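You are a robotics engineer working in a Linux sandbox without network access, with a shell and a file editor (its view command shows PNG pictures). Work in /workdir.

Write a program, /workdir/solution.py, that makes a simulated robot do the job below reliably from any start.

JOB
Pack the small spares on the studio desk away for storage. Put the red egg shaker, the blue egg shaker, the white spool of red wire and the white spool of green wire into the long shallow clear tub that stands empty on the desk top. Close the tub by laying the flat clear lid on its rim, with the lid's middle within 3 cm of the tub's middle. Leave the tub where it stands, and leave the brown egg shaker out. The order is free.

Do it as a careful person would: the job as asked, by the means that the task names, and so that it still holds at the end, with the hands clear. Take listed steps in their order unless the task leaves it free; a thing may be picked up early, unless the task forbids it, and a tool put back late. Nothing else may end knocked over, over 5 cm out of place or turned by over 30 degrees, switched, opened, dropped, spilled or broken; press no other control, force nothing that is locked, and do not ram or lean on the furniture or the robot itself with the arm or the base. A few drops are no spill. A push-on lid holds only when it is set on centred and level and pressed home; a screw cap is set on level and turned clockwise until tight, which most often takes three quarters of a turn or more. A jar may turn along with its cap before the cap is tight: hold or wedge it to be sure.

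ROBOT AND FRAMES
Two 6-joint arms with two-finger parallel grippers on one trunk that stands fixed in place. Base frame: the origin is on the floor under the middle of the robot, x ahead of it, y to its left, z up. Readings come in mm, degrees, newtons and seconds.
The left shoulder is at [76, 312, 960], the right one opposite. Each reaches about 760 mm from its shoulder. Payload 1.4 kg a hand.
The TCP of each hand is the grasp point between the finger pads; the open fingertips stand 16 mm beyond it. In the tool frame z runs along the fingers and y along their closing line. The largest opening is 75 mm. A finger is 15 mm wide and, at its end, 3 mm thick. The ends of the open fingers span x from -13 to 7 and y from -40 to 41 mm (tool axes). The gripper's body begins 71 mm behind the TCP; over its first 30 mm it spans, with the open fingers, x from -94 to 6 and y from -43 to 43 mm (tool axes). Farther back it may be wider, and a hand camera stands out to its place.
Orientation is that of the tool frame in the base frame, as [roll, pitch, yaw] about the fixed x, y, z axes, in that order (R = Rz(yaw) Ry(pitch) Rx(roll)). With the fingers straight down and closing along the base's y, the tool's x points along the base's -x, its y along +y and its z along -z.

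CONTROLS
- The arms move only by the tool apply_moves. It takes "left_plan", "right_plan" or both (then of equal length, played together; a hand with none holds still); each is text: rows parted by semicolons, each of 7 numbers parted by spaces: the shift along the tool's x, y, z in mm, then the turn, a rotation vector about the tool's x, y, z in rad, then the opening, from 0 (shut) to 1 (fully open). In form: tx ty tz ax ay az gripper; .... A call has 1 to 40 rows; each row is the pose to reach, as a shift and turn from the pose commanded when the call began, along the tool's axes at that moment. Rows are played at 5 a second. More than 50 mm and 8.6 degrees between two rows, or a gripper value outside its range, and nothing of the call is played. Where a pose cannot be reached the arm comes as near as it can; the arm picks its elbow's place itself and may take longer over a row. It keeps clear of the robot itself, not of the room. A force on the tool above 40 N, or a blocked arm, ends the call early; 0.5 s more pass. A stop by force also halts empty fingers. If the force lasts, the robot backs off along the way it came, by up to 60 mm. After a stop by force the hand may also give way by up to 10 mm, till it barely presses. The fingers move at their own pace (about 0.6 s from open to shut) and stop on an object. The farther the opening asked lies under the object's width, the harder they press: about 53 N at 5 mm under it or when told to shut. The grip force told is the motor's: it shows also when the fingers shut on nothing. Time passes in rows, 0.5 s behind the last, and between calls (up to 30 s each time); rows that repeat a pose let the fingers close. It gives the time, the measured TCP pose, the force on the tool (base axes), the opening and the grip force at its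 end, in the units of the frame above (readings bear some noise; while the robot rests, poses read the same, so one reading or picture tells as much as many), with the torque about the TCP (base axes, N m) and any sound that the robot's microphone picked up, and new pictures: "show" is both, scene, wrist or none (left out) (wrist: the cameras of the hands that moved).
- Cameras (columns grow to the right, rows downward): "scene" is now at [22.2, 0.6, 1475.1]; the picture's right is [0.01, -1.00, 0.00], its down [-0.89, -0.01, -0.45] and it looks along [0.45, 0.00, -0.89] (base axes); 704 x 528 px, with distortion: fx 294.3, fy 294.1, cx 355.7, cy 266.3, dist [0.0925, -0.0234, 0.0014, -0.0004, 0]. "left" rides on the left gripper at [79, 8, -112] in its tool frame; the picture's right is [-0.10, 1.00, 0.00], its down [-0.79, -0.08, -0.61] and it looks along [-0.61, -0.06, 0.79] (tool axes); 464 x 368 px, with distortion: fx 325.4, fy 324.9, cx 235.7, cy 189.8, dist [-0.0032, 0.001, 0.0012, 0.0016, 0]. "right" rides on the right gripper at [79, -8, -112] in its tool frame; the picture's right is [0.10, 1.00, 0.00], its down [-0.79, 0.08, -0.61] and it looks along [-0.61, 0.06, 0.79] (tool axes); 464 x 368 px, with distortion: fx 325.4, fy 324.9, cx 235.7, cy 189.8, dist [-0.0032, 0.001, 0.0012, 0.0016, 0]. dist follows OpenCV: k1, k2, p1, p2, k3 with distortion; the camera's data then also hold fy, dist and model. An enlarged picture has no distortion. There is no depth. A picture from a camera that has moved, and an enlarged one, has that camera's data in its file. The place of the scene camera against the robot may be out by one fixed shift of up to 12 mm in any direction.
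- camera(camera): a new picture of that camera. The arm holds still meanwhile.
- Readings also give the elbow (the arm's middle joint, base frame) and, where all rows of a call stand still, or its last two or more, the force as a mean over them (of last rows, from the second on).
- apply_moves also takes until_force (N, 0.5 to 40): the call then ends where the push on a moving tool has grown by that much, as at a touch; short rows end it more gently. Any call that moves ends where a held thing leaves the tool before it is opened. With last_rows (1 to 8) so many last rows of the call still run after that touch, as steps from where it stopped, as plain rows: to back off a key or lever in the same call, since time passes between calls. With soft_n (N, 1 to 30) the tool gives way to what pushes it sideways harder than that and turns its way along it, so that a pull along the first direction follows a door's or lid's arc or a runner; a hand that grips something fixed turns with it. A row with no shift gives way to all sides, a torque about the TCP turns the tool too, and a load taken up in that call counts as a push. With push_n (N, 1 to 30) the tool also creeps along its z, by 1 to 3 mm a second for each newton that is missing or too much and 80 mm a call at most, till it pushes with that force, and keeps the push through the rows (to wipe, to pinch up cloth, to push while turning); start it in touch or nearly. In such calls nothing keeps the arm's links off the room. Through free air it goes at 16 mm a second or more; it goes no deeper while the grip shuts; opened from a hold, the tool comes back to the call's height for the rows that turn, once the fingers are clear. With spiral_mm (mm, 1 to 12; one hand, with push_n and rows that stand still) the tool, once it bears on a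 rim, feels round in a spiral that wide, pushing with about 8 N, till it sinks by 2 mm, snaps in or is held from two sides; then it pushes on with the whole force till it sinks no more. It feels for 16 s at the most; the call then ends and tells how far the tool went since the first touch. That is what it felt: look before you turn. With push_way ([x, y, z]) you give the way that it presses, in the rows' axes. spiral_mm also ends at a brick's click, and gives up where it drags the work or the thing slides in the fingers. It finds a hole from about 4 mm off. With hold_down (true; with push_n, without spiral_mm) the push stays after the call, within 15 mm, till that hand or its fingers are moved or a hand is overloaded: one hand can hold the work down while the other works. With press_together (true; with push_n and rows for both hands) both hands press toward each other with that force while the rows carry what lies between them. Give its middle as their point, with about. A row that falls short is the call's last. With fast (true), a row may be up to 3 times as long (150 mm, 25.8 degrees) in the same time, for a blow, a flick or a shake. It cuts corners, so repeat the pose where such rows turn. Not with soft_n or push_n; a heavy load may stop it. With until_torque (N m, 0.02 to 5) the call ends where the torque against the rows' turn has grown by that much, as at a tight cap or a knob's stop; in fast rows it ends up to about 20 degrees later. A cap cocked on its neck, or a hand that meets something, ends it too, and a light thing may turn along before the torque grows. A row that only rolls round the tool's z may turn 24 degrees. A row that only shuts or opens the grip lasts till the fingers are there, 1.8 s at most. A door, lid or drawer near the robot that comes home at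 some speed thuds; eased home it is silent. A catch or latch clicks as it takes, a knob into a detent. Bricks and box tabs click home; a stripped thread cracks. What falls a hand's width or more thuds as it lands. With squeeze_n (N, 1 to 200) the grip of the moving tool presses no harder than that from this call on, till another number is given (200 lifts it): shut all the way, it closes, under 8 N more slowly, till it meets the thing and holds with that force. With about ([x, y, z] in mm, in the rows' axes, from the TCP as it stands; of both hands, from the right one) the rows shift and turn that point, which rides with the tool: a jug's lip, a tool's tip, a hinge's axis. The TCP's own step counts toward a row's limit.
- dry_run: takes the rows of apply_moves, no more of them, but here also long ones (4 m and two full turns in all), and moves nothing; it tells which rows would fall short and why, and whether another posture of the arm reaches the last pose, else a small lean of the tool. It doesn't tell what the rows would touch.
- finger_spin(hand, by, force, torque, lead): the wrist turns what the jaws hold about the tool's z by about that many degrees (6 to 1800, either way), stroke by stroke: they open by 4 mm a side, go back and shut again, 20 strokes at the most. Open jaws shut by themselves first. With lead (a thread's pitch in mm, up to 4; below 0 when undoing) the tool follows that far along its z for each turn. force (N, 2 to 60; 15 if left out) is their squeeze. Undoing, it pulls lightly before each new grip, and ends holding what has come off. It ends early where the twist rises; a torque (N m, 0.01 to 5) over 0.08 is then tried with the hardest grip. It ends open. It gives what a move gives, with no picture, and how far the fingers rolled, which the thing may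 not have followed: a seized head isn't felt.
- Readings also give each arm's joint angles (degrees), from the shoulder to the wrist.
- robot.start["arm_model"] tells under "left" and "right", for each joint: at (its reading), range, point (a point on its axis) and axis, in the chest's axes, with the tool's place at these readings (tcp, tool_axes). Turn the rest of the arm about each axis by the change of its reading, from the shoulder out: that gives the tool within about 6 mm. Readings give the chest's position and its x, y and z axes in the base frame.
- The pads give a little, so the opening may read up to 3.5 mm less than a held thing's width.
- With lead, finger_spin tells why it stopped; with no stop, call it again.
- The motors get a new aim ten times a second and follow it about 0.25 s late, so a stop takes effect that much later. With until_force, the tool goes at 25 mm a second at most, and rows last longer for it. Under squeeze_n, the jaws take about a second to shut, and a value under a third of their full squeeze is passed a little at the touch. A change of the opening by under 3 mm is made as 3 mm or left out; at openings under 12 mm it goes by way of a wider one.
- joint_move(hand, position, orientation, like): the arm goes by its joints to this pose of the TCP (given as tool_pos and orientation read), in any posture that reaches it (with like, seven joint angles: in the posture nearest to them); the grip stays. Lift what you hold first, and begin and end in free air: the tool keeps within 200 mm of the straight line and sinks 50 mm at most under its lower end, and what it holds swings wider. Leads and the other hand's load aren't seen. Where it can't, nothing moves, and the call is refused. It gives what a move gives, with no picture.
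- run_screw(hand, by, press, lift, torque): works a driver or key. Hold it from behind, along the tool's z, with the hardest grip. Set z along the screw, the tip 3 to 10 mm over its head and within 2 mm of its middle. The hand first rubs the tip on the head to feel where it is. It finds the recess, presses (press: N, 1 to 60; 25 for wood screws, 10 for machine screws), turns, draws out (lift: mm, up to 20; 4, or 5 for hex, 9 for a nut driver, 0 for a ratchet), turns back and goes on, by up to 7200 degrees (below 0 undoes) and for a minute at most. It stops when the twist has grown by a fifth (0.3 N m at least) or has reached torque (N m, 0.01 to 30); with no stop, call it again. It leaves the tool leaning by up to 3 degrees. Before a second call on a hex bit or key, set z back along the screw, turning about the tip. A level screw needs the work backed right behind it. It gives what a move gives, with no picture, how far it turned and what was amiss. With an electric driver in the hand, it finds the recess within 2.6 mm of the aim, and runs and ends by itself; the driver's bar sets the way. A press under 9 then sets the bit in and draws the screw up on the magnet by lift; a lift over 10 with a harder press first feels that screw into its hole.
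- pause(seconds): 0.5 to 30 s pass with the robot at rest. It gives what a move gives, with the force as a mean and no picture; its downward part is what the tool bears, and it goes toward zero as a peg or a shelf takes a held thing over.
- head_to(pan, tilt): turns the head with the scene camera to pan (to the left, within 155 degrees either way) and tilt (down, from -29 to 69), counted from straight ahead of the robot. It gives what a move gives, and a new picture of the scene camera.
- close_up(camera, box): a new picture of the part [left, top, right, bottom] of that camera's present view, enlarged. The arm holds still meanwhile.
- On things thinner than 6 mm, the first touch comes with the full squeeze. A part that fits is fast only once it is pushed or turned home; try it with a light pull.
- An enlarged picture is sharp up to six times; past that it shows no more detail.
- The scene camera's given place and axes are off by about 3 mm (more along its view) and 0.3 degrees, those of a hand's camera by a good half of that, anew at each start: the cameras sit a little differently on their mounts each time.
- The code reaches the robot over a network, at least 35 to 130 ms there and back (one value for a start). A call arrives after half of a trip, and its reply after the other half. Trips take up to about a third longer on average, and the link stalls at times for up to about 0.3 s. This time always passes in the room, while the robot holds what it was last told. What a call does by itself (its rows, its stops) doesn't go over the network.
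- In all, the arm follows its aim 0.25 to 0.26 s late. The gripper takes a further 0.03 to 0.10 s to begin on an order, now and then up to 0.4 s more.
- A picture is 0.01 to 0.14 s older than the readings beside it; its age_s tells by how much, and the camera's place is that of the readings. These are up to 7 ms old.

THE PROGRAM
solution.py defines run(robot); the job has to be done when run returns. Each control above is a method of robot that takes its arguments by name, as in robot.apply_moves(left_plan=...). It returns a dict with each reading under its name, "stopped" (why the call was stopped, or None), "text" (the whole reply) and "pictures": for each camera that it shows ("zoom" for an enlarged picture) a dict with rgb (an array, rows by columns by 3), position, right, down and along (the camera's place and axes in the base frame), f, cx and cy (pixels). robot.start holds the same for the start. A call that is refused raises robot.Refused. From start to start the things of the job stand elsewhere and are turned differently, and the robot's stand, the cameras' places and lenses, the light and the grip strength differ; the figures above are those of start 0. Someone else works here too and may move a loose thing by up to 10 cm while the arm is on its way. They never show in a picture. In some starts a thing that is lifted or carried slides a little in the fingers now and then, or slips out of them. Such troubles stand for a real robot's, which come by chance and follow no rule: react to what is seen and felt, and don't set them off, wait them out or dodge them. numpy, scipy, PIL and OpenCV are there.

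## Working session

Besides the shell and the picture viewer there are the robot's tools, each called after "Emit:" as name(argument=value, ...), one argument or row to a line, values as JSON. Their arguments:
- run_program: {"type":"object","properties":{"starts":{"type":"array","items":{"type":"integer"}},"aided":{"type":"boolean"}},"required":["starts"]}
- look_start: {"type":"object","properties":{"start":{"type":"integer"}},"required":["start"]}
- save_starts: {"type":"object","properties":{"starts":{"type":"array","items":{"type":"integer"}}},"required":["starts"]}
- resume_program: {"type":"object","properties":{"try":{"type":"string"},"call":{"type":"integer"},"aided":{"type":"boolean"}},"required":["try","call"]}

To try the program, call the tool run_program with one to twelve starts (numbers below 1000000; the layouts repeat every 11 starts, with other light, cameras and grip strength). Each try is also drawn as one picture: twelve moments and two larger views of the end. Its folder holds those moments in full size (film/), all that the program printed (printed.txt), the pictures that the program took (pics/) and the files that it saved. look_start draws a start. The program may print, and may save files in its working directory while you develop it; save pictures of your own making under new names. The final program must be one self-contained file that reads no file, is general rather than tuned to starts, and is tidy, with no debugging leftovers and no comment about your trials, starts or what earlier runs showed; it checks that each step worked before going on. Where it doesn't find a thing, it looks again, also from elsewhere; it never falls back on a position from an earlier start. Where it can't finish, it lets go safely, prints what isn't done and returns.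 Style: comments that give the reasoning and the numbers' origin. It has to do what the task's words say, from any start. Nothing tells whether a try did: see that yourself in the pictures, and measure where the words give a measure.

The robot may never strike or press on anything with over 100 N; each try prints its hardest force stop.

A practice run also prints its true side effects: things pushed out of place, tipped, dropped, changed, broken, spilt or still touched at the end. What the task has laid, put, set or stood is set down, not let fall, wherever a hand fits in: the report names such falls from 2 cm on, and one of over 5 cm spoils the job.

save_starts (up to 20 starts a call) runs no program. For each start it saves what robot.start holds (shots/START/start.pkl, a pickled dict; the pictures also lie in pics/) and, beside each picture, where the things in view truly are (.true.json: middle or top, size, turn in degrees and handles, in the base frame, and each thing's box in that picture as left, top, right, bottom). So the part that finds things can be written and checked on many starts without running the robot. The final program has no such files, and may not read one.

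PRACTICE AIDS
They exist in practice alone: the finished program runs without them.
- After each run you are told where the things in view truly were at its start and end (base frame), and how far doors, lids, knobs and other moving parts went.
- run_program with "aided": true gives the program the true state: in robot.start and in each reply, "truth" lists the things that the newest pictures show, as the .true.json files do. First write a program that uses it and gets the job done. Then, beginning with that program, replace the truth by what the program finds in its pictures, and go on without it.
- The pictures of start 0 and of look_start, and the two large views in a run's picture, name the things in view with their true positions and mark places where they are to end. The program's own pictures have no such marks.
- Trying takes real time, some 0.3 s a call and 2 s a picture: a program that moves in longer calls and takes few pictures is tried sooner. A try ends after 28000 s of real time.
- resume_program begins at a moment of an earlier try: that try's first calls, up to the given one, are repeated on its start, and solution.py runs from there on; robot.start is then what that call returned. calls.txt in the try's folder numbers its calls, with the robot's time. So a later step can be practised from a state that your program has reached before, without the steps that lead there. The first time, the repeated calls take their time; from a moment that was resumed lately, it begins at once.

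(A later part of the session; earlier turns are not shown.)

Emit:
run_program(
  starts=[1001,2003,3005,4007,5009,6011,7013,8015,9017,10019,11021],
  aided=false,
)

```text
start 1001: the program ran to its end; ended at 357 s after 183 calls; force stops 0; side effects: none; picture: runs/027_start1001/film.png
truly, at the start (base frame, mm): wire spool middle [456.0, 379.0, 835.0], turned 134.0 degrees; clear tub top [530.0, 50.0, 823.0], turned 0.0 degrees; egg shaker middle [559.0, 335.0, 848.0], turned 56.0 degrees; egg shaker middle [488.0, -178.0, 848.0], turned -135.0 degrees; wire spool middle [596.0, -216.0, 835.0], turned 10.0 degrees; tub lid middle [510.0, -370.0, 873.0], turned -90.0 degrees; clear tub middle [530.0, 50.0, 857.0], turned 0.0 degrees; fuse box middle [510.0, -370.0, 845.0], turned -90.0 degrees; white note key middle [479.0, 537.0, 610.0], slid to -0.0 (shut 0.0, open 9.0); white note key middle [479.0, 561.0, 610.0], slid to -0.0 (shut 0.0, open 9.0); white note key middle [487.0, 512.0, 610.0], slid to -0.0 (shut 0.0, open 9.0); step thirteen pad button middle [338.0, -420.0, 587.0], slid to -0.0 (shut 0.0, open 3.0); white note key middle [487.0, 492.0, 610.0], slid to -0.0 (shut 0.0, open 9.0); white note key middle [479.0, 467.0, 610.0], slid to -0.0 (shut 0.0, open 9.0); white note key middle [487.0, 586.0, 610.0], slid to -0.0 (shut 0.0, open 9.0); white note key middle [479.0, -262.0, 610.0], slid to -0.0 (shut 0.0, open 9.0)
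truly, at the end (base frame, mm): wire spool middle [530.0, 164.0, 839.0], turned 70.0 degrees; clear tub top [530.0, 50.0, 823.0], turned 0.0 degrees; egg shaker middle [530.0, 87.0, 852.0], turned -33.0 degrees; egg shaker middle [529.0, 8.0, 852.0], turned 142.0 degrees; wire spool middle [534.0, -59.0, 839.0], turned 118.0 degrees; tub lid middle [529.0, 50.0, 898.0], turned 1.0 degrees; clear tub middle [530.0, 50.0, 857.0], turned 0.0 degrees; guitar pick middle [380.0, -639.0, 821.0], turned -90.0 degrees; copper tumbler middle [440.0, -675.0, 888.0], turned -90.0 degrees; fuse box middle [510.0, -370.0, 845.0], turned -90.0 degrees
truly, parts that move: white note key slides from 0 (shut) to 9 (open) mm: -0 at the start, -0 to -0 on the way, -0 at the end; step thirteen pad button slides from 0 (shut) to 3 (open) mm: -0 at the start, -0 to -0 on the way, -0 at the end; step nine pad button slides from 0 (shut) to 3 (open) mm: -0 at the start, -0 to -0 on the way, -0 at the end; step fourteen pad button slides from 0 (shut) to 3 (open) mm: -0 at the start, -0 to -0 on the way, -0 at the end; step five pad button slides from 0 (shut) to 3 (open) mm: -0 at the start, -0 to -0 on the way, -0 at the end; filter box mid knob turns from 0 (shut) to 270 (open) degrees: 135 at the start, 135 to 135 on the way, 135 at the end; filter box high knob turns from 0 (shut) to 270 (open) degrees: 135 at the start, 135 to 135 on the way, 135 at the end; filter box low knob turns from 0 (shut) to 270 (open) degrees: 135 at the start, 135 to 135 on the way, 135 at the end
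The lid lies 1 mm from the tub's middle, turned by 0.9 degrees.

start 2003: the program ran to its end; ended at 470 s after 230 calls; force stops 0; side effects: none; picture: runs/027_start2003/film.png
truly, at the start (base frame, mm): wire spool middle [531.0, 291.0, 835.0], turned 102.0 degrees; clear tub top [577.0, 28.0, 823.0], turned 2.0 degrees; egg shaker middle [546.0, 377.0, 848.0], turned -26.0 degrees; egg shaker middle [544.0, -238.0, 848.0], turned -175.0 degrees; wire spool middle [620.0, -205.0, 835.0], turned 29.0 degrees; tub lid middle [560.0, -370.0, 873.0], turned -90.0 degrees; clear tub middle [577.0, 28.0, 857.0], turned 2.0 degrees; fuse box middle [560.0, -370.0, 845.0], turned -90.0 degrees; step thirteen pad button middle [388.0, -420.0, 587.0], slid to -0.0 (shut 0.0, open 3.0); white note key middle [529.0, 537.0, 610.0], slid to -0.0 (shut 0.0, open 9.0); white note key middle [529.0, 561.0, 610.0], slid to -0.0 (shut 0.0, open 9.0); white note key middle [529.0, 467.0, 610.0], slid to -0.0 (shut 0.0, open 9.0); white note key middle [537.0, 512.0, 610.0], slid to -0.0 (shut 0.0, open 9.0); white note key middle [537.0, 492.0, 610.0], slid to -0.0 (shut 0.0, open 9.0); step nine pad button middle [432.0, -420.0, 587.0], slid to -0.0 (shut 0.0, open 3.0); white note key middle [537.0, 586.0, 610.0], slid to -0.0 (shut 0.0, open 9.0)
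truly, at the end (base frame, mm): wire spool middle [570.0, 143.0, 839.0], turned 104.0 degrees; clear tub top [577.0, 28.0, 823.0], turned 2.0 degrees; egg shaker middle [576.0, 65.0, 852.0], turned -46.0 degrees; egg shaker middle [539.0, -49.0, 852.0], turned 96.0 degrees; wire spool middle [594.0, -55.0, 839.0], turned 13.0 degrees; tub lid middle [577.0, 28.0, 898.0], turned 2.0 degrees; clear tub middle [577.0, 28.0, 857.0], turned 2.0 degrees; guitar pick middle [430.0, -639.0, 821.0], turned -90.0 degrees; copper tumbler middle [490.0, -675.0, 888.0], turned -90.0 degrees
truly, parts that move: step thirteen pad button slides from 0 (shut) to 3 (open) mm: -0 at the start, -0 to -0 on the way, -0 at the end; white note key slides from 0 (shut) to 9 (open) mm: -0 at the start, -0 to -0 on the way, -0 at the end; step nine pad button slides from 0 (shut) to 3 (open) mm: -0 at the start, -0 to -0 on the way, -0 at the end; step fourteen pad button slides from 0 (shut) to 3 (open) mm: -0 at the start, -0 to -0 on the way, -0 at the end; step five pad button slides from 0 (shut) to 3 (open) mm: -0 at the start, -0 to -0 on the way, -0 at the end; step ten pad button slides from 0 (shut) to 3 (open) mm: -0 at the start, -0 to -0 on the way, -0 at the end; filter box high knob turns from 0 (shut) to 270 (open) degrees: 135 at the start, 135 to 135 on the way, 135 at the end; filter box mid knob turns from 0 (shut) to 270 (open) degrees: 135 at the start, 135 to 135 on the way, 135 at the end
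Trying again: the red spool is not where it was seen.
The lid lies 1 mm from the tub's middle, turned by -0.4 degrees.

start 3005: the program ran to its end; ended at 351 s after 182 calls; force stops 0; side effects: none; picture: runs/027_start3005/film.png
truly, at the start (base frame, mm): wire spool middle [524.0, 351.0, 835.0], turned -123.0 degrees; clear tub top [530.0, 50.0, 823.0], turned 0.0 degrees; egg shaker middle [541.0, 445.0, 848.0], turned -176.0 degrees; egg shaker middle [461.0, -218.0, 848.0], turned -163.0 degrees; wire spool middle [555.0, -187.0, 835.0], turned 93.0 degrees; tub lid middle [510.0, -370.0, 873.0], turned -90.0 degrees; clear tub middle [530.0, 50.0, 857.0], turned 0.0 degrees; fuse box middle [510.0, -370.0, 845.0], turned -90.0 degrees; white note key middle [479.0, 537.0, 610.0], slid to -0.0 (shut 0.0, open 9.0); white note key middle [479.0, 561.0, 610.0], slid to -0.0 (shut 0.0, open 9.0); white note key middle [487.0, 512.0, 610.0], slid to -0.0 (shut 0.0, open 9.0); step thirteen pad button middle [338.0, -420.0, 587.0], slid to -0.0 (shut 0.0, open 3.0); white note key middle [487.0, 492.0, 610.0], slid to -0.0 (shut 0.0, open 9.0); white note key middle [479.0, 467.0, 610.0], slid to -0.0 (shut 0.0, open 9.0); white note key middle [487.0, 586.0, 610.0], slid to -0.0 (shut 0.0, open 9.0); white note key middle [479.0, -262.0, 610.0], slid to -0.0 (shut 0.0, open 9.0)
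truly, at the end (base frame, mm): wire spool middle [527.0, 86.0, 839.0], turned -135.0 degrees; clear tub top [530.0, 50.0, 823.0], turned 0.0 degrees; egg shaker middle [527.0, 158.0, 852.0], turned 90.0 degrees; egg shaker middle [529.0, 10.0, 852.0], turned 123.0 degrees; wire spool middle [529.0, -60.0, 839.0], turned 88.0 degrees; tub lid middle [529.0, 48.0, 898.0], turned 0.0 degrees; clear tub middle [530.0, 50.0, 857.0], turned 0.0 degrees; guitar pick middle [380.0, -639.0, 821.0], turned -90.0 degrees; copper tumbler middle [440.0, -675.0, 888.0], turned -90.0 degrees; fuse box middle [510.0, -370.0, 845.0], turned -90.0 degrees
truly, parts that move: white note key slides from 0 (shut) to 9 (open) mm: -0 at the start, -0 to -0 on the way, -0 at the end; step thirteen pad button slides from 0 (shut) to 3 (open) mm: -0 at the start, -0 to -0 on the way, -0 at the end; step nine pad button slides from 0 (shut) to 3 (open) mm: -0 at the start, -0 to -0 on the way, -0 at the end; step five pad button slides from 0 (shut) to 3 (open) mm: -0 at the start, -0 to -0 on the way, -0 at the end; step fourteen pad button slides from 0 (shut) to 3 (open) mm: -0 at the start, -0 to -0 on the way, -0 at the end; black note key slides from 0 (shut) to 9 (open) mm: -0 at the start, -0 to -0 on the way, -0 at the end; filter box high knob turns from 0 (shut) to 270 (open) degrees: 135 at the start, 135 to 135 on the way, 135 at the end; filter box mid knob turns from 0 (shut) to 270 (open) degrees: 135 at the start, 135 to 135 on the way, 135 at the end
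The lid lies 2 mm from the tub's middle, turned by 0.2 degrees.

start 4007: the program ran to its end; ended at 449 s after 209 calls; force stops 0; side effects: none; picture: runs/027_start4007/film.png
truly, at the start (base frame, mm): wire spool middle [532.0, 232.0, 835.0], turned -67.0 degrees; clear tub top [594.0, -9.0, 823.0], turned -2.0 degrees; egg shaker middle [628.0, 337.0, 848.0], turned 90.0 degrees; egg shaker middle [546.0, -242.0, 848.0], turned -151.0 degrees; wire spool middle [657.0, -262.0, 835.0], turned -3.0 degrees; tub lid middle [560.0, -420.0, 873.0], turned -90.0 degrees; clear tub middle [594.0, -9.0, 857.0], turned -2.0 degrees; fuse box middle [560.0, -420.0, 845.0], turned -90.0 degrees; white note key middle [529.0, 323.0, 610.0], slid to -0.0 (shut 0.0, open 9.0); controller d key middle [529.0, 252.0, 610.0], slid to -0.0 (shut 0.0, open 9.0); white note key middle [537.0, 298.0, 610.0], slid to -0.0 (shut 0.0, open 9.0); white note key middle [529.0, 346.0, 610.0], slid to -0.0 (shut 0.0, open 9.0); controller c key middle [537.0, 278.0, 610.0], slid to -0.0 (shut 0.0, open 9.0); controller e key middle [537.0, 227.0, 610.0], slid to -0.0 (shut 0.0, open 9.0); white note key middle [537.0, 372.0, 610.0], slid to -0.0 (shut 0.0, open 9.0); black note key middle [571.0, 311.0, 617.0], slid to -0.0 (shut 0.0, open 9.0)
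truly, at the end (base frame, mm): wire spool middle [597.0, -2.0, 839.0], turned -110.0 degrees; clear tub top [594.0, -9.0, 823.0], turned -2.0 degrees; egg shaker middle [580.0, 87.0, 852.0], turned 90.0 degrees; egg shaker middle [554.0, -102.0, 852.0], turned -75.0 degrees; wire spool middle [609.0, -87.0, 839.0], turned 8.0 degrees; tub lid middle [594.0, -10.0, 898.0], turned -2.0 degrees; clear tub middle [594.0, -9.0, 857.0], turned -2.0 degrees; guitar pick middle [430.0, -689.0, 821.0], turned -90.0 degrees; copper tumbler middle [490.0, -725.0, 888.0], turned -90.0 degrees
truly, parts that move: white note key slides from 0 (shut) to 9 (open) mm: -0 at the start, -0 to -0 on the way, -0 at the end; controller d key slides from 0 (shut) to 9 (open) mm: -0 at the start, -0 to -0 on the way, -0 at the end; controller c key slides from 0 (shut) to 9 (open) mm: -0 at the start, -0 to -0 on the way, -0 at the end; controller e key slides from 0 (shut) to 9 (open) mm: -0 at the start, -0 to -0 on the way, -0 at the end; black note key slides from 0 (shut) to 9 (open) mm: -0 at the start, -0 to -0 on the way, -0 at the end; step thirteen pad button slides from 0 (shut) to 3 (open) mm: -0 at the start, -0 to -0 on the way, -0 at the end; step nine pad button slides from 0 (shut) to 3 (open) mm: -0 at the start, -0 to -0 on the way, -0 at the end; filter box high knob turns from 0 (shut) to 270 (open) degrees: 135 at the start, 135 to 135 on the way, 135 at the end
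Trying again: the left arm was stopped in row 12 (left hand): the held thing left the tool; the commanded pose is now the measured one.
The lid lies 2 mm from the tub's middle, turned by 0.2 degrees.

start 5009: the program ran to its end; ended at 379 s after 188 calls; force stops 0; side effects: none; picture: runs/027_start5009/film.png
truly, at the start (base frame, mm): wire spool middle [552.0, 271.0, 835.0], turned -32.0 degrees; clear tub top [580.0, 50.0, 823.0], turned 0.0 degrees; egg shaker middle [555.0, -220.0, 848.0], turned 34.0 degrees; wire spool middle [645.0, -214.0, 835.0], turned 64.0 degrees; tub lid middle [560.0, -370.0, 873.0], turned -90.0 degrees; clear tub middle [580.0, 50.0, 857.0], turned 0.0 degrees; fuse box middle [560.0, -370.0, 845.0], turned -90.0 degrees; controller d key middle [529.0, 302.0, 610.0], slid to -0.0 (shut 0.0, open 9.0); controller e key middle [537.0, 277.0, 610.0], slid to -0.0 (shut 0.0, open 9.0); controller c key middle [537.0, 328.0, 610.0], slid to -0.0 (shut 0.0, open 9.0); controller f key middle [537.0, 257.0, 610.0], slid to -0.0 (shut 0.0, open 9.0); white note key middle [537.0, 348.0, 610.0], slid to -0.0 (shut 0.0, open 9.0); controller g key middle [529.0, 232.0, 610.0], slid to -0.0 (shut 0.0, open 9.0); white note key middle [529.0, 373.0, 610.0], slid to -0.0 (shut 0.0, open 9.0); controller a key middle [529.0, 208.0, 610.0], slid to -0.0 (shut 0.0, open 9.0); black note key middle [571.0, 291.0, 617.0], slid to -0.0 (shut 0.0, open 9.0)
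truly, at the end (base frame, mm): wire spool middle [606.0, 156.0, 839.0], turned 65.0 degrees; clear tub top [580.0, 50.0, 823.0], turned 0.0 degrees; egg shaker middle [549.0, 127.0, 852.0], turned -123.0 degrees; egg shaker middle [600.0, 53.0, 852.0], turned 149.0 degrees; wire spool middle [580.0, -48.0, 839.0], turned 72.0 degrees; tub lid middle [580.0, 49.0, 898.0], turned 1.0 degrees; clear tub middle [580.0, 50.0, 857.0], turned 0.0 degrees; guitar pick middle [430.0, -639.0, 821.0], turned -90.0 degrees; copper tumbler middle [490.0, -675.0, 888.0], turned -90.0 degrees
truly, parts that move: controller d key slides from 0 (shut) to 9 (open) mm: -0 at the start, -0 to -0 on the way, -0 at the end; controller e key slides from 0 (shut) to 9 (open) mm: -0 at the start, -0 to -0 on the way, -0 at the end; controller c key slides from 0 (shut) to 9 (open) mm: -0 at the start, -0 to -0 on the way, -0 at the end; controller f key slides from 0 (shut) to 9 (open) mm: -0 at the start, -0 to -0 on the way, -0 at the end; white note key slides from 0 (shut) to 9 (open) mm: -0 at the start, -0 to -0 on the way, -0 at the end; controller g key slides from 0 (shut) to 9 (open) mm: -0 at the start, -0 to -0 on the way, -0 at the end; controller a key slides from 0 (shut) to 9 (open) mm: -0 at the start, -0 to -0 on the way, -0 at the end; black note key slides from 0 (shut) to 9 (open) mm: -0 at the start, -0 to -0 on the way, -0 at the end
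The lid lies 1 mm from the tub's middle, turned by 1.5 degrees.

start 6011: the program ran to its end; ended at 370 s after 191 calls; force stops 0; side effects: none; picture: runs/027_start6011/film.png
truly, at the start (base frame, mm): wire spool middle [539.0, 328.0, 835.0], turned -129.0 degrees; clear tub top [542.0, 27.0, 823.0], turned 2.0 degrees; egg shaker middle [669.0, 342.0, 848.0], turned 110.0 degrees; egg shaker middle [490.0, -236.0, 848.0], turned -70.0 degrees; wire spool middle [602.0, -221.0, 835.0], turned 32.0 degrees; tub lid middle [560.0, -420.0, 873.0], turned -90.0 degrees; clear tub middle [542.0, 27.0, 857.0], turned 2.0 degrees; fuse box middle [560.0, -420.0, 845.0], turned -90.0 degrees; white note key middle [529.0, 511.0, 610.0], slid to -0.0 (shut 0.0, open 9.0); white note key middle [529.0, 487.0, 610.0], slid to -0.0 (shut 0.0, open 9.0); white note key middle [529.0, 581.0, 610.0], slid to -0.0 (shut 0.0, open 9.0); white note key middle [537.0, 536.0, 610.0], slid to -0.0 (shut 0.0, open 9.0); white note key middle [537.0, 556.0, 610.0], slid to -0.0 (shut 0.0, open 9.0); white note key middle [537.0, 462.0, 610.0], slid to -0.0 (shut 0.0, open 9.0); white note key middle [537.0, 607.0, 610.0], slid to -0.0 (shut 0.0, open 9.0); white note key middle [537.0, 442.0, 610.0], slid to -0.0 (shut 0.0, open 9.0)
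truly, at the end (base frame, mm): wire spool middle [522.0, 56.0, 839.0], turned -130.0 degrees; clear tub top [542.0, 27.0, 823.0], turned 2.0 degrees; egg shaker middle [542.0, -14.0, 852.0], turned 27.0 degrees; egg shaker middle [541.0, -83.0, 852.0], turned 6.0 degrees; wire spool middle [557.0, 114.0, 839.0], turned 84.0 degrees; tub lid middle [541.0, 27.0, 898.0], turned 2.0 degrees; clear tub middle [542.0, 27.0, 857.0], turned 2.0 degrees; guitar pick middle [430.0, -689.0, 821.0], turned -90.0 degrees; copper tumbler middle [490.0, -725.0, 888.0], turned -90.0 degrees
truly, parts that move: white note key slides from 0 (shut) to 9 (open) mm: -0 at the start, -0 to -0 on the way, -0 at the end; step thirteen pad button slides from 0 (shut) to 3 (open) mm: -0 at the start, -0 to -0 on the way, -0 at the end; step nine pad button slides from 0 (shut) to 3 (open) mm: -0 at the start, -0 to -0 on the way, -0 at the end; black note key slides from 0 (shut) to 9 (open) mm: -0 at the start, -0 to -0 on the way, -0 at the end; filter box mid knob turns from 0 (shut) to 270 (open) degrees: 135 at the start, 135 to 135 on the way, 135 at the end; filter box high knob turns from 0 (shut) to 270 (open) degrees: 135 at the start, 135 to 135 on the way, 135 at the end; filter box low knob turns from 0 (shut) to 270 (open) degrees: 135 at the start, 135 to 135 on the way, 135 at the end; controller c key slides from 0 (shut) to 9 (open) mm: -0 at the start, -0 to -0 on the way, -0 at the end
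The lid lies 0 mm from the tub's middle, turned by -0.3 degrees.

start 7013: the program ran to its end; ended at 339 s after 187 calls; force stops 0; side effects: none; picture: runs/027_start7013/film.png
truly, at the start (base frame, mm): wire spool middle [446.0, 316.0, 835.0], turned 173.0 degrees; clear tub top [530.0, 50.0, 823.0], turned 0.0 degrees; egg shaker middle [518.0, 287.0, 848.0], turned -176.0 degrees; egg shaker middle [438.0, -204.0, 848.0], turned -84.0 degrees; wire spool middle [596.0, -192.0, 835.0], turned -40.0 degrees; tub lid middle [510.0, -370.0, 873.0], turned -90.0 degrees; clear tub middle [530.0, 50.0, 857.0], turned 0.0 degrees; fuse box middle [510.0, -370.0, 845.0], turned -90.0 degrees; controller d key middle [479.0, 302.0, 610.0], slid to -0.0 (shut 0.0, open 9.0); controller e key middle [487.0, 277.0, 610.0], slid to -0.0 (shut 0.0, open 9.0); controller c key middle [487.0, 328.0, 610.0], slid to -0.0 (shut 0.0, open 9.0); controller f key middle [487.0, 257.0, 610.0], slid to -0.0 (shut 0.0, open 9.0); white note key middle [487.0, 348.0, 610.0], slid to -0.0 (shut 0.0, open 9.0); black note key middle [521.0, 291.0, 617.0], slid to -0.0 (shut 0.0, open 9.0); controller g key middle [479.0, 232.0, 610.0], slid to -0.0 (shut 0.0, open 9.0); black note key middle [521.0, 314.0, 617.0], slid to -0.0 (shut 0.0, open 9.0)
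truly, at the end (base frame, mm): wire spool middle [531.0, 95.0, 839.0], turned 107.0 degrees; clear tub top [530.0, 50.0, 823.0], turned 0.0 degrees; egg shaker middle [522.0, 175.0, 852.0], turned 20.0 degrees; egg shaker middle [527.0, 19.0, 852.0], turned -74.0 degrees; wire spool middle [529.0, -59.0, 839.0], turned -13.0 degrees; tub lid middle [530.0, 47.0, 898.0], turned 1.0 degrees; clear tub middle [530.0, 50.0, 857.0], turned 0.0 degrees; guitar pick middle [380.0, -639.0, 821.0], turned -90.0 degrees; copper tumbler middle [440.0, -675.0, 888.0], turned -90.0 degrees; fuse box middle [510.0, -370.0, 845.0], turned -90.0 degrees
truly, parts that move: controller d key slides from 0 (shut) to 9 (open) mm: -0 at the start, -0 to -0 on the way, -0 at the end; controller e key slides from 0 (shut) to 9 (open) mm: -0 at the start, -0 to -0 on the way, -0 at the end; controller c key slides from 0 (shut) to 9 (open) mm: -0 at the start, -0 to -0 on the way, -0 at the end; controller f key slides from 0 (shut) to 9 (open) mm: -0 at the start, -0 to -0 on the way, -0 at the end; white note key slides from 0 (shut) to 9 (open) mm: -0 at the start, -0 to -0 on the way, -0 at the end; black note key slides from 0 (shut) to 9 (open) mm: -0 at the start, -0 to -0 on the way, -0 at the end; controller g key slides from 0 (shut) to 9 (open) mm: -0 at the start, -0 to -0 on the way, -0 at the end; step thirteen pad button slides from 0 (shut) to 3 (open) mm: -0 at the start, -0 to -0 on the way, -0 at the end
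The lid lies 3 mm from the tub's middle, turned by 1.3 degrees.

start 8015: the program ran to its end; ended at 447 s after 214 calls; force stops 0; side effects: none; picture: runs/027_start8015/film.png
truly, at the start (base frame, mm): wire spool middle [475.0, 377.0, 835.0], turned -176.0 degrees; clear tub top [530.0, 0.0, 823.0], turned 0.0 degrees; egg shaker middle [596.0, 319.0, 848.0], turned 169.0 degrees; egg shaker middle [502.0, -253.0, 848.0], turned 105.0 degrees; wire spool middle [576.0, -277.0, 835.0], turned 104.0 degrees; tub lid middle [510.0, -420.0, 873.0], turned -90.0 degrees; clear tub middle [530.0, 0.0, 857.0], turned 0.0 degrees; fuse box middle [510.0, -420.0, 845.0], turned -90.0 degrees; white note key middle [479.0, 511.0, 610.0], slid to -0.0 (shut 0.0, open 9.0); white note key middle [479.0, 487.0, 610.0], slid to -0.0 (shut 0.0, open 9.0); white note key middle [487.0, 536.0, 610.0], slid to -0.0 (shut 0.0, open 9.0); white note key middle [487.0, 556.0, 610.0], slid to -0.0 (shut 0.0, open 9.0); white note key middle [479.0, 581.0, 610.0], slid to -0.0 (shut 0.0, open 9.0); white note key middle [487.0, 462.0, 610.0], slid to -0.0 (shut 0.0, open 9.0); white note key middle [487.0, 442.0, 610.0], slid to -0.0 (shut 0.0, open 9.0); black note key middle [521.0, 523.0, 617.0], slid to -0.0 (shut 0.0, open 9.0)
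truly, at the end (base frame, mm): wire spool middle [532.0, 27.0, 839.0], turned 174.0 degrees; clear tub top [530.0, 0.0, 823.0], turned 0.0 degrees; egg shaker middle [536.0, 106.0, 852.0], turned 85.0 degrees; egg shaker middle [530.0, -127.0, 852.0], turned -170.0 degrees; wire spool middle [534.0, -77.0, 839.0], turned 116.0 degrees; tub lid middle [527.0, 0.0, 898.0], turned -1.0 degrees; clear tub middle [530.0, 0.0, 857.0], turned 0.0 degrees; guitar pick middle [380.0, -689.0, 821.0], turned -90.0 degrees; copper tumbler middle [440.0, -725.0, 888.0], turned -90.0 degrees; fuse box middle [510.0, -420.0, 845.0], turned -90.0 degrees
truly, parts that move: white note key slides from 0 (shut) to 9 (open) mm: -0 at the start, -0 to -0 on the way, -0 at the end; black note key slides from 0 (shut) to 9 (open) mm: -0 at the start, -0 to -0 on the way, -0 at the end; step thirteen pad button slides from 0 (shut) to 3 (open) mm: -0 at the start, -0 to -0 on the way, -0 at the end; filter box low knob turns from 0 (shut) to 270 (open) degrees: 135 at the start, 135 to 135 on the way, 135 at the end; filter box mid knob turns from 0 (shut) to 270 (open) degrees: 135 at the start, 135 to 135 on the way, 135 at the end; filter box high knob turns from 0 (shut) to 270 (open) degrees: 135 at the start, 135 to 135 on the way, 135 at the end; transport save button slides from 0 (shut) to 3 (open) mm: -0 at the start, -0 to -0 on the way, -0 at the end; backup dock copy button slides from 0 (shut) to 3 (open) mm: -0 at the start, -0 to -0 on the way, -0 at the end
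The lid lies 2 mm from the tub's middle, turned by -1.4 degrees.

start 9017: the program ran to its end; ended at 379 s after 194 calls; force stops 0; side effects: none; picture: runs/027_start9017/film.png
truly, at the start (base frame, mm): wire spool middle [530.0, 355.0, 835.0], turned -177.0 degrees; clear tub top [536.0, 31.0, 823.0], turned -178.0 degrees; egg shaker middle [595.0, 303.0, 848.0], turned -93.0 degrees; egg shaker middle [504.0, -285.0, 848.0], turned -102.0 degrees; wire spool middle [584.0, -272.0, 835.0], turned -173.0 degrees; tub lid middle [510.0, -420.0, 873.0], turned -90.0 degrees; clear tub middle [536.0, 31.0, 857.0], turned -178.0 degrees; fuse box middle [510.0, -420.0, 845.0], turned -90.0 degrees; white note key middle [479.0, 511.0, 610.0], slid to -0.0 (shut 0.0, open 9.0); white note key middle [479.0, 487.0, 610.0], slid to -0.0 (shut 0.0, open 9.0); white note key middle [487.0, 536.0, 610.0], slid to -0.0 (shut 0.0, open 9.0); white note key middle [487.0, 462.0, 610.0], slid to -0.0 (shut 0.0, open 9.0); white note key middle [487.0, 556.0, 610.0], slid to -0.0 (shut 0.0, open 9.0); white note key middle [479.0, 581.0, 610.0], slid to -0.0 (shut 0.0, open 9.0); white note key middle [487.0, 442.0, 610.0], slid to -0.0 (shut 0.0, open 9.0); white note key middle [479.0, 417.0, 610.0], slid to -0.0 (shut 0.0, open 9.0)
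truly, at the end (base frame, mm): wire spool middle [534.0, 140.0, 839.0], turned 137.0 degrees; clear tub top [536.0, 31.0, 823.0], turned -178.0 degrees; egg shaker middle [531.0, 73.0, 852.0], turned -167.0 degrees; egg shaker middle [553.0, 0.0, 852.0], turned -175.0 degrees; wire spool middle [537.0, -77.0, 839.0], turned -172.0 degrees; tub lid middle [535.0, 29.0, 898.0], turned 2.0 degrees; clear tub middle [536.0, 31.0, 857.0], turned -178.0 degrees; guitar pick middle [380.0, -689.0, 821.0], turned -90.0 degrees; copper tumbler middle [440.0, -725.0, 888.0], turned -90.0 degrees; fuse box middle [510.0, -420.0, 845.0], turned -90.0 degrees
truly, parts that move: white note key slides from 0 (shut) to 9 (open) mm: -0 at the start, -0 to -0 on the way, -0 at the end; black note key slides from 0 (shut) to 9 (open) mm: -0 at the start, -0 to -0 on the way, -0 at the end; step thirteen pad button slides from 0 (shut) to 3 (open) mm: -0 at the start, -0 to -0 on the way, -0 at the end; filter box low knob turns from 0 (shut) to 270 (open) degrees: 135 at the start, 135 to 135 on the way, 135 at the end; filter box mid knob turns from 0 (shut) to 270 (open) degrees: 135 at the start, 135 to 135 on the way, 135 at the end; filter box high knob turns from 0 (shut) to 270 (open) degrees: 135 at the start, 135 to 135 on the way, 135 at the end; transport save button slides from 0 (shut) to 3 (open) mm: -0 at the start, -0 to -0 on the way, -0 at the end; transport mix fader slides from 0 (shut) to 80 (open) mm: 40 at the start, 40 to 40 on the way, 40 at the end
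The lid lies 2 mm from the tub's middle, turned by 0.2 degrees.

start 10019: the program ran to its end; ended at 425 s after 227 calls; force stops 0; side effects: none; picture: runs/027_start10019/film.png
truly, at the start (base frame, mm): wire spool middle [549.0, 352.0, 835.0], turned -161.0 degrees; clear tub top [590.0, 76.0, 823.0], turned 7.0 degrees; egg shaker middle [663.0, 308.0, 848.0], turned 40.0 degrees; egg shaker middle [526.0, -276.0, 848.0], turned -76.0 degrees; wire spool middle [616.0, -262.0, 835.0], turned 128.0 degrees; tub lid middle [560.0, -420.0, 873.0], turned -90.0 degrees; clear tub middle [590.0, 76.0, 857.0], turned 7.0 degrees; fuse box middle [560.0, -420.0, 845.0], turned -90.0 degrees; white note key middle [529.0, 511.0, 610.0], slid to -0.0 (shut 0.0, open 9.0); white note key middle [529.0, 487.0, 610.0], slid to -0.0 (shut 0.0, open 9.0); white note key middle [537.0, 536.0, 610.0], slid to -0.0 (shut 0.0, open 9.0); white note key middle [529.0, 581.0, 610.0], slid to -0.0 (shut 0.0, open 9.0); white note key middle [537.0, 556.0, 610.0], slid to -0.0 (shut 0.0, open 9.0); white note key middle [537.0, 462.0, 610.0], slid to -0.0 (shut 0.0, open 9.0); white note key middle [537.0, 442.0, 610.0], slid to -0.0 (shut 0.0, open 9.0); white note key middle [529.0, 417.0, 610.0], slid to -0.0 (shut 0.0, open 9.0)
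truly, at the end (base frame, mm): wire spool middle [554.0, 143.0, 839.0], turned -165.0 degrees; clear tub top [590.0, 76.0, 823.0], turned 7.0 degrees; egg shaker middle [589.0, 57.0, 852.0], turned 3.0 degrees; egg shaker middle [562.0, -18.0, 852.0], turned -155.0 degrees; wire spool middle [617.0, -30.0, 839.0], turned 171.0 degrees; tub lid middle [592.0, 77.0, 898.0], turned 8.0 degrees; clear tub middle [590.0, 76.0, 857.0], turned 7.0 degrees; guitar pick middle [430.0, -689.0, 821.0], turned -90.0 degrees; copper tumbler middle [490.0, -725.0, 888.0], turned -90.0 degrees
truly, parts that move: white note key slides from 0 (shut) to 9 (open) mm: -0 at the start, -0 to -0 on the way, -0 at the end; step thirteen pad button slides from 0 (shut) to 3 (open) mm: -0 at the start, -0 to -0 on the way, -0 at the end; step nine pad button slides from 0 (shut) to 3 (open) mm: -0 at the start, -0 to -0 on the way, -0 at the end; black note key slides from 0 (shut) to 9 (open) mm: -0 at the start, -0 to -0 on the way, -0 at the end; filter box mid knob turns from 0 (shut) to 270 (open) degrees: 135 at the start, 135 to 135 on the way, 135 at the end; filter box low knob turns from 0 (shut) to 270 (open) degrees: 135 at the start, 135 to 135 on the way, 135 at the end; filter box high knob turns from 0 (shut) to 270 (open) degrees: 135 at the start, 135 to 135 on the way, 135 at the end; controller b key slides from 0 (shut) to 9 (open) mm: -0 at the start, -0 to -0 on the way, -0 at the end
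The lid lies 3 mm from the tub's middle, turned by 1.0 degrees.

start 11021: the program ran to its end; ended at 377 s after 183 calls; force stops 0; side effects: none; picture: runs/027_start11021/film.png
truly, at the start (base frame, mm): wire spool middle [520.0, 275.0, 835.0], turned 150.0 degrees; clear tub top [505.0, 35.0, 823.0], turned 0.0 degrees; egg shaker middle [634.0, 293.0, 848.0], turned -5.0 degrees; egg shaker middle [462.0, -236.0, 848.0], turned -70.0 degrees; wire spool middle [550.0, -177.0, 835.0], turned 178.0 degrees; tub lid middle [510.0, -370.0, 873.0], turned -90.0 degrees; clear tub middle [505.0, 35.0, 857.0], turned 0.0 degrees; fuse box middle [510.0, -370.0, 845.0], turned -90.0 degrees; white note key middle [479.0, 537.0, 610.0], slid to -0.0 (shut 0.0, open 9.0); white note key middle [479.0, 561.0, 610.0], slid to -0.0 (shut 0.0, open 9.0); white note key middle [487.0, 512.0, 610.0], slid to -0.0 (shut 0.0, open 9.0); white note key middle [479.0, 467.0, 610.0], slid to -0.0 (shut 0.0, open 9.0); white note key middle [487.0, 492.0, 610.0], slid to -0.0 (shut 0.0, open 9.0); white note key middle [487.0, 586.0, 610.0], slid to -0.0 (shut 0.0, open 9.0); white note key middle [487.0, 442.0, 610.0], slid to -0.0 (shut 0.0, open 9.0); black note key middle [521.0, 526.0, 617.0], slid to -0.0 (shut 0.0, open 9.0)
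truly, at the end (base frame, mm): wire spool middle [505.0, 149.0, 839.0], turned -13.0 degrees; clear tub top [505.0, 35.0, 823.0], turned 0.0 degrees; egg shaker middle [504.0, -13.0, 852.0], turned -80.0 degrees; egg shaker middle [497.0, -88.0, 852.0], turned -71.0 degrees; wire spool middle [505.0, 47.0, 839.0], turned -94.0 degrees; tub lid middle [504.0, 34.0, 898.0], turned 0.0 degrees; clear tub middle [505.0, 35.0, 857.0], turned 0.0 degrees; guitar pick middle [380.0, -639.0, 821.0], turned -90.0 degrees; copper tumbler middle [440.0, -675.0, 888.0], turned -90.0 degrees; fuse box middle [510.0, -370.0, 845.0], turned -90.0 degrees
truly, parts that move: white note key slides from 0 (shut) to 9 (open) mm: -0 at the start, -0 to -0 on the way, -0 at the end; black note key slides from 0 (shut) to 9 (open) mm: -0 at the start, -0 to -0 on the way, -0 at the end; step thirteen pad button slides from 0 (shut) to 3 (open) mm: -0 at the start, -0 to -0 on the way, -0 at the end; step nine pad button slides from 0 (shut) to 3 (open) mm: -0 at the start, -0 to -0 on the way, -0 at the end; step five pad button slides from 0 (shut) to 3 (open) mm: -0 at the start, -0 to -0 on the way, -0 at the end; step fourteen pad button slides from 0 (shut) to 3 (open) mm: -0 at the start, -0 to -0 on the way, -0 at the end; filter box high knob turns from 0 (shut) to 270 (open) degrees: 135 at the start, 135 to 135 on the way, 135 at the end; filter box mid knob turns from 0 (shut) to 270 (open) degrees: 135 at the start, 135 to 135 on the way, 135 at the end
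The lid lies 2 mm from the tub's middle, turned by -0.1 degrees.
```

```bash
cd /workdir; ls runs | tail -15; wc -l solution.py; cat runs/027_start4007/printed.txt; ls runs/027_start4007 runs/027_start4007/film
```

```text
026_start118
026_start119
026_start120
026_start130
027_start1001
027_start10019
027_start11021
027_start2003
027_start3005
027_start4007
027_start5009
027_start6011
027_start7013
027_start8015
027_start9017
1331 solution.py
Trying again: the left arm was stopped in row 12 (left hand): the held thing left the tool; the commanded pose is now the measured one.
The lid lies 2 mm from the tub's middle, turned by 0.2 degrees.
runs/027_start4007:
calls.txt
film
film.png
pics
printed.txt
solution.py

runs/027_start4007/film:
00_0s.png
01_14s.png
02_53s.png
03_82s.png
04_101s.png
05_128s.png
06_169s.png
07_209s.png
08_248s.png
09_305s.png
10_384s.png
11_449s.png
```

View /workdir/runs/027_start4007/film.png

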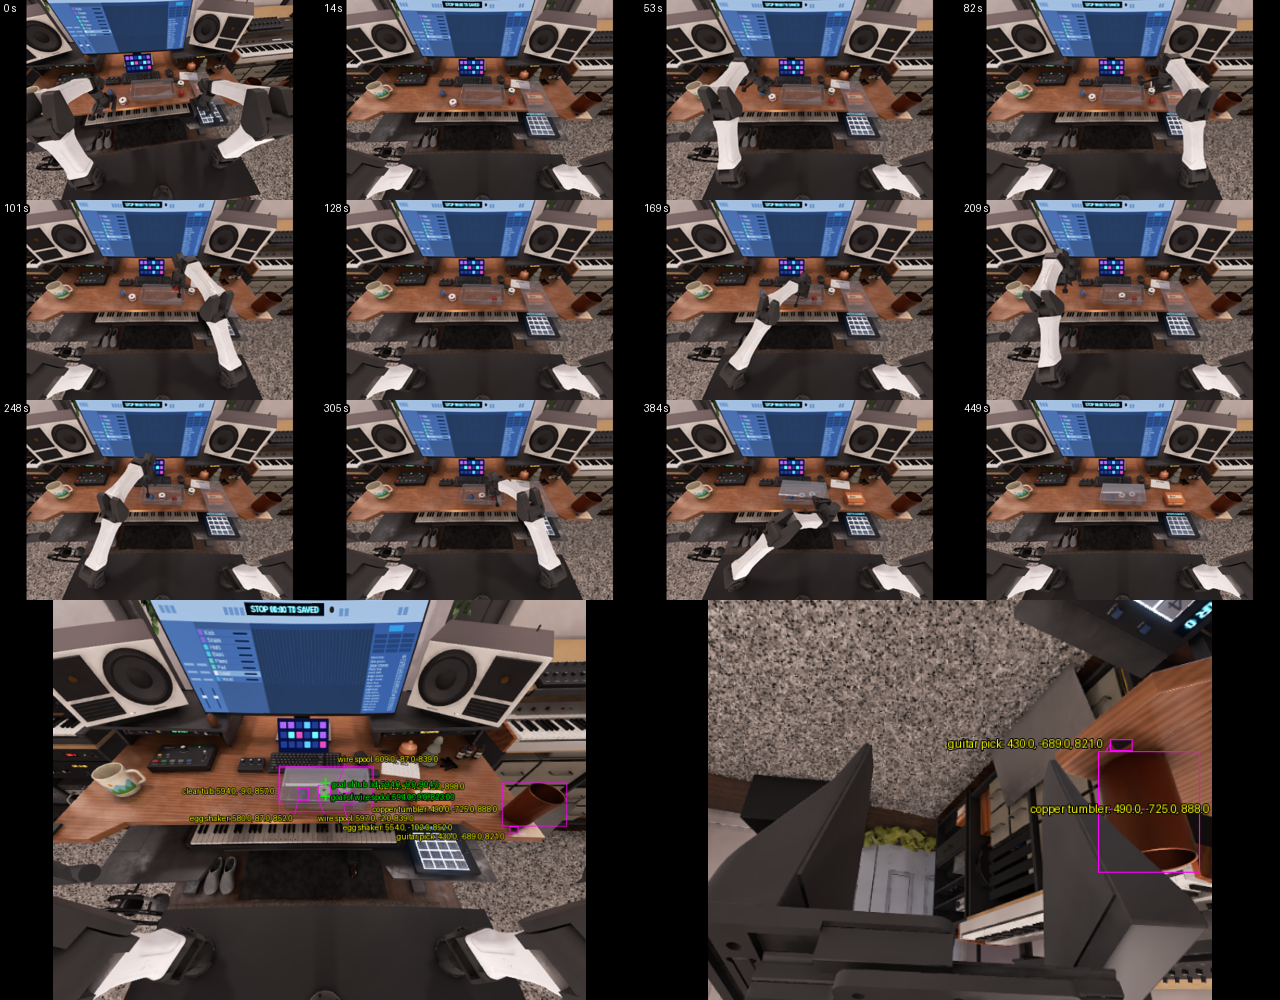

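```bash
cd /workdir; cut -c1-230 runs/027_start4007/calls.txt | grep -n -i -E "left the tool|stopped|thud|sound" | head; echo; cut -c1-160 runs/027_start4007/calls.txt | sed -n 60,125p; ls runs/027_start4007/pics | tr '\n' ' ' | sed 's/[^ ]*json //g'
```

```text
60 122.3 s close_up
61 127.8 s close_up
62 141.3 s apply_moves
63 143.3 s apply_moves
64 143.4 s camera
65 144.8 s apply_moves
66 144.9 s camera
67 146.3 s apply_moves
68 146.3 s camera
69 147.4 s apply_moves
70 150.4 s apply_moves
71 151.9 s apply_moves
72 154.7 s apply_moves
73 158.3 s apply_moves
74 159.6 s apply_moves
75 160.8 s apply_moves
76 160.8 s close_up
77 161.0 s camera
78 163.2 s apply_moves
79 164.4 s apply_moves
80 165.9 s apply_moves
81 167.1 s apply_moves
82 169.1 s apply_moves
83 170.5 s apply_moves
84 172.0 s apply_moves
85 177.6 s apply_moves
86 179.2 s apply_moves
87 180.5 s apply_moves
88 182.3 s apply_moves
89 190.8 s apply_moves
90 192.0 s apply_moves
91 192.8 s joint_move
92 192.8 s close_up
93 193.0 s close_up
94 193.1 s close_up
95 195.9 s close_up
96 208.7 s apply_moves
97 211.3 s apply_moves
98 212.4 s apply_moves
99 212.5 s camera
100 213.9 s apply_moves
101 214.0 s camera
102 215.4 s apply_moves
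103 215.5 s camera
104 216.7 s apply_moves
105 217.9 s apply_moves
106 221.2 s apply_moves
107 223.1 s apply_moves
108 225.3 s apply_moves
109 228.7 s apply_moves
110 228.7 s close_up
111 228.9 s camera
112 232.7 s apply_moves
113 233.7 s apply_moves
114 234.9 s apply_moves
115 237.4 s apply_moves
116 238.8 s apply_moves
117 239.9 s apply_moves
118 241.7 s apply_moves
119 243.9 s apply_moves
120 245.7 s apply_moves
121 247.8 s apply_moves
122 255.8 s apply_moves
123 256.6 s joint_move
124 256.6 s close_up
125 256.8 s close_up
000_left.png 000_right.png 000_scene.png 009_scene.png 010_zoom.png 011_zoom.png 012_zoom.png 013_zoom.png 014_zoom.png 015_zoom.png 019_left.png 021_left.png 024_left.png 036_zoom.png 037_zoom.png 038_zoom.png 039_zoom.png 044_right.png 046_right.png 049_right.png 059_zoom.png 060_right.png 072_zoom.png 073_zoom.png 074_zoom.png 075_zoom.png 080_left.png 082_left.png 084_left.png 094_zoom.png 095_left.png 113_zoom.png 114_zoom.png 115_zoom.png 116_zoom.png 121_left.png 123_left.png 125_left.png 133_zoom.png 134_left.png 149_zoom.png 150_zoom.png 151_zoom.png 152_zoom.png 157_right.png 160_right.png 162_right.png 170_zoom.png 171_right.png 185_zoom.png 186_zoom.png 187_zoom.png 188_zoom.png 189_zoom.png 193_zoom.png 195_zoom.png 206_zoom.png 209_zoom.png 213_zoom.png 226_zoom.png 227_zoom.png 232_zoom.png 234_zoom.png 237_zoom.png 243_zoom.png 
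```

View /workdir/runs/027_start4007/film/11_449s.png

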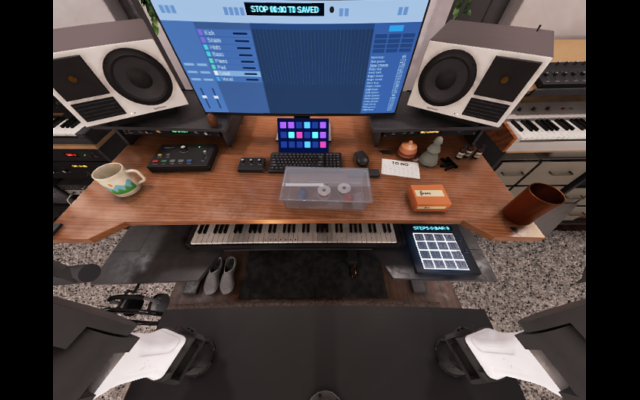

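```bash
cd /workdir; cut -c1-160 runs/027_start4007/calls.txt | sed -n 1,60p | tr '\n' ';'; python3 - <<'E'
from PIL import Image
d='/workdir/runs/027_start4007/pics/'
names=['010_zoom.png','036_zoom.png','019_left.png','021_left.png','024_left.png','121_left.png']
ims=[Image.open(d+n).convert('RGB') for n in names]
print([i.size for i in ims])
W=640
out=Image.new('RGB',(W*2,480*3))
for k,i in enumerate(ims):
    i.thumbnail((W,480))
    out.paste(i,((k%2)*W,(k//2)*480))
out.save('/tmp/slip4007.png')
E
```

```text
1 1.8 s apply_moves;2 5.7 s apply_moves;3 6.5 s joint_move;4 8.5 s apply_moves;5 12.0 s apply_moves;6 12.8 s joint_move;7 14.0 s head_to;8 14.1 s close_up;9 14.3 s close_up;10 14.4 s close_up;11 14.6 s close_up;12 14.8 s close_up;13 18.9 s close_up;14 36.2 s apply_moves;15 39.0 s apply_moves;16 39.0 s camera;17 40.7 s apply_moves;18 40.8 s camera;19 42.5 s apply_moves;20 42.5 s camera;21 43.6 s apply_moves;22 46.6 s apply_moves;23 48.1 s apply_moves;24 52.3 s apply_moves;25 53.5 s apply_moves;26 54.8 s apply_moves;27 61.2 s apply_moves;28 62.0 s joint_move;29 62.0 s close_up;30 62.1 s close_up;31 62.3 s close_up;32 67.7 s close_up;33 82.2 s apply_moves;34 83.9 s apply_moves;35 84.0 s camera;36 85.6 s apply_moves;37 85.7 s camera;38 87.3 s apply_moves;39 87.3 s camera;40 88.4 s apply_moves;41 89.3 s apply_moves;42 90.3 s apply_moves;43 93.5 s apply_moves;44 95.2 s apply_moves;45 97.4 s apply_moves;46 101.4 s apply_moves;47 101.4 s close_up;48 101.5 s camera;49 103.8 s apply_moves;50 105.5 s apply_moves;51 106.5 s apply_moves;52 108.7 s apply_moves;53 110.0 s apply_moves;54 111.6 s apply_moves;55 113.6 s apply_moves;56 121.1 s apply_moves;57 121.9 s joint_move;58 122.0 s close_up;59 122.1 s close_up;60 122.3 s close_up;[(704, 525), (704, 525), (464, 368), (464,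 368), (464, 368), (464, 368)]
```

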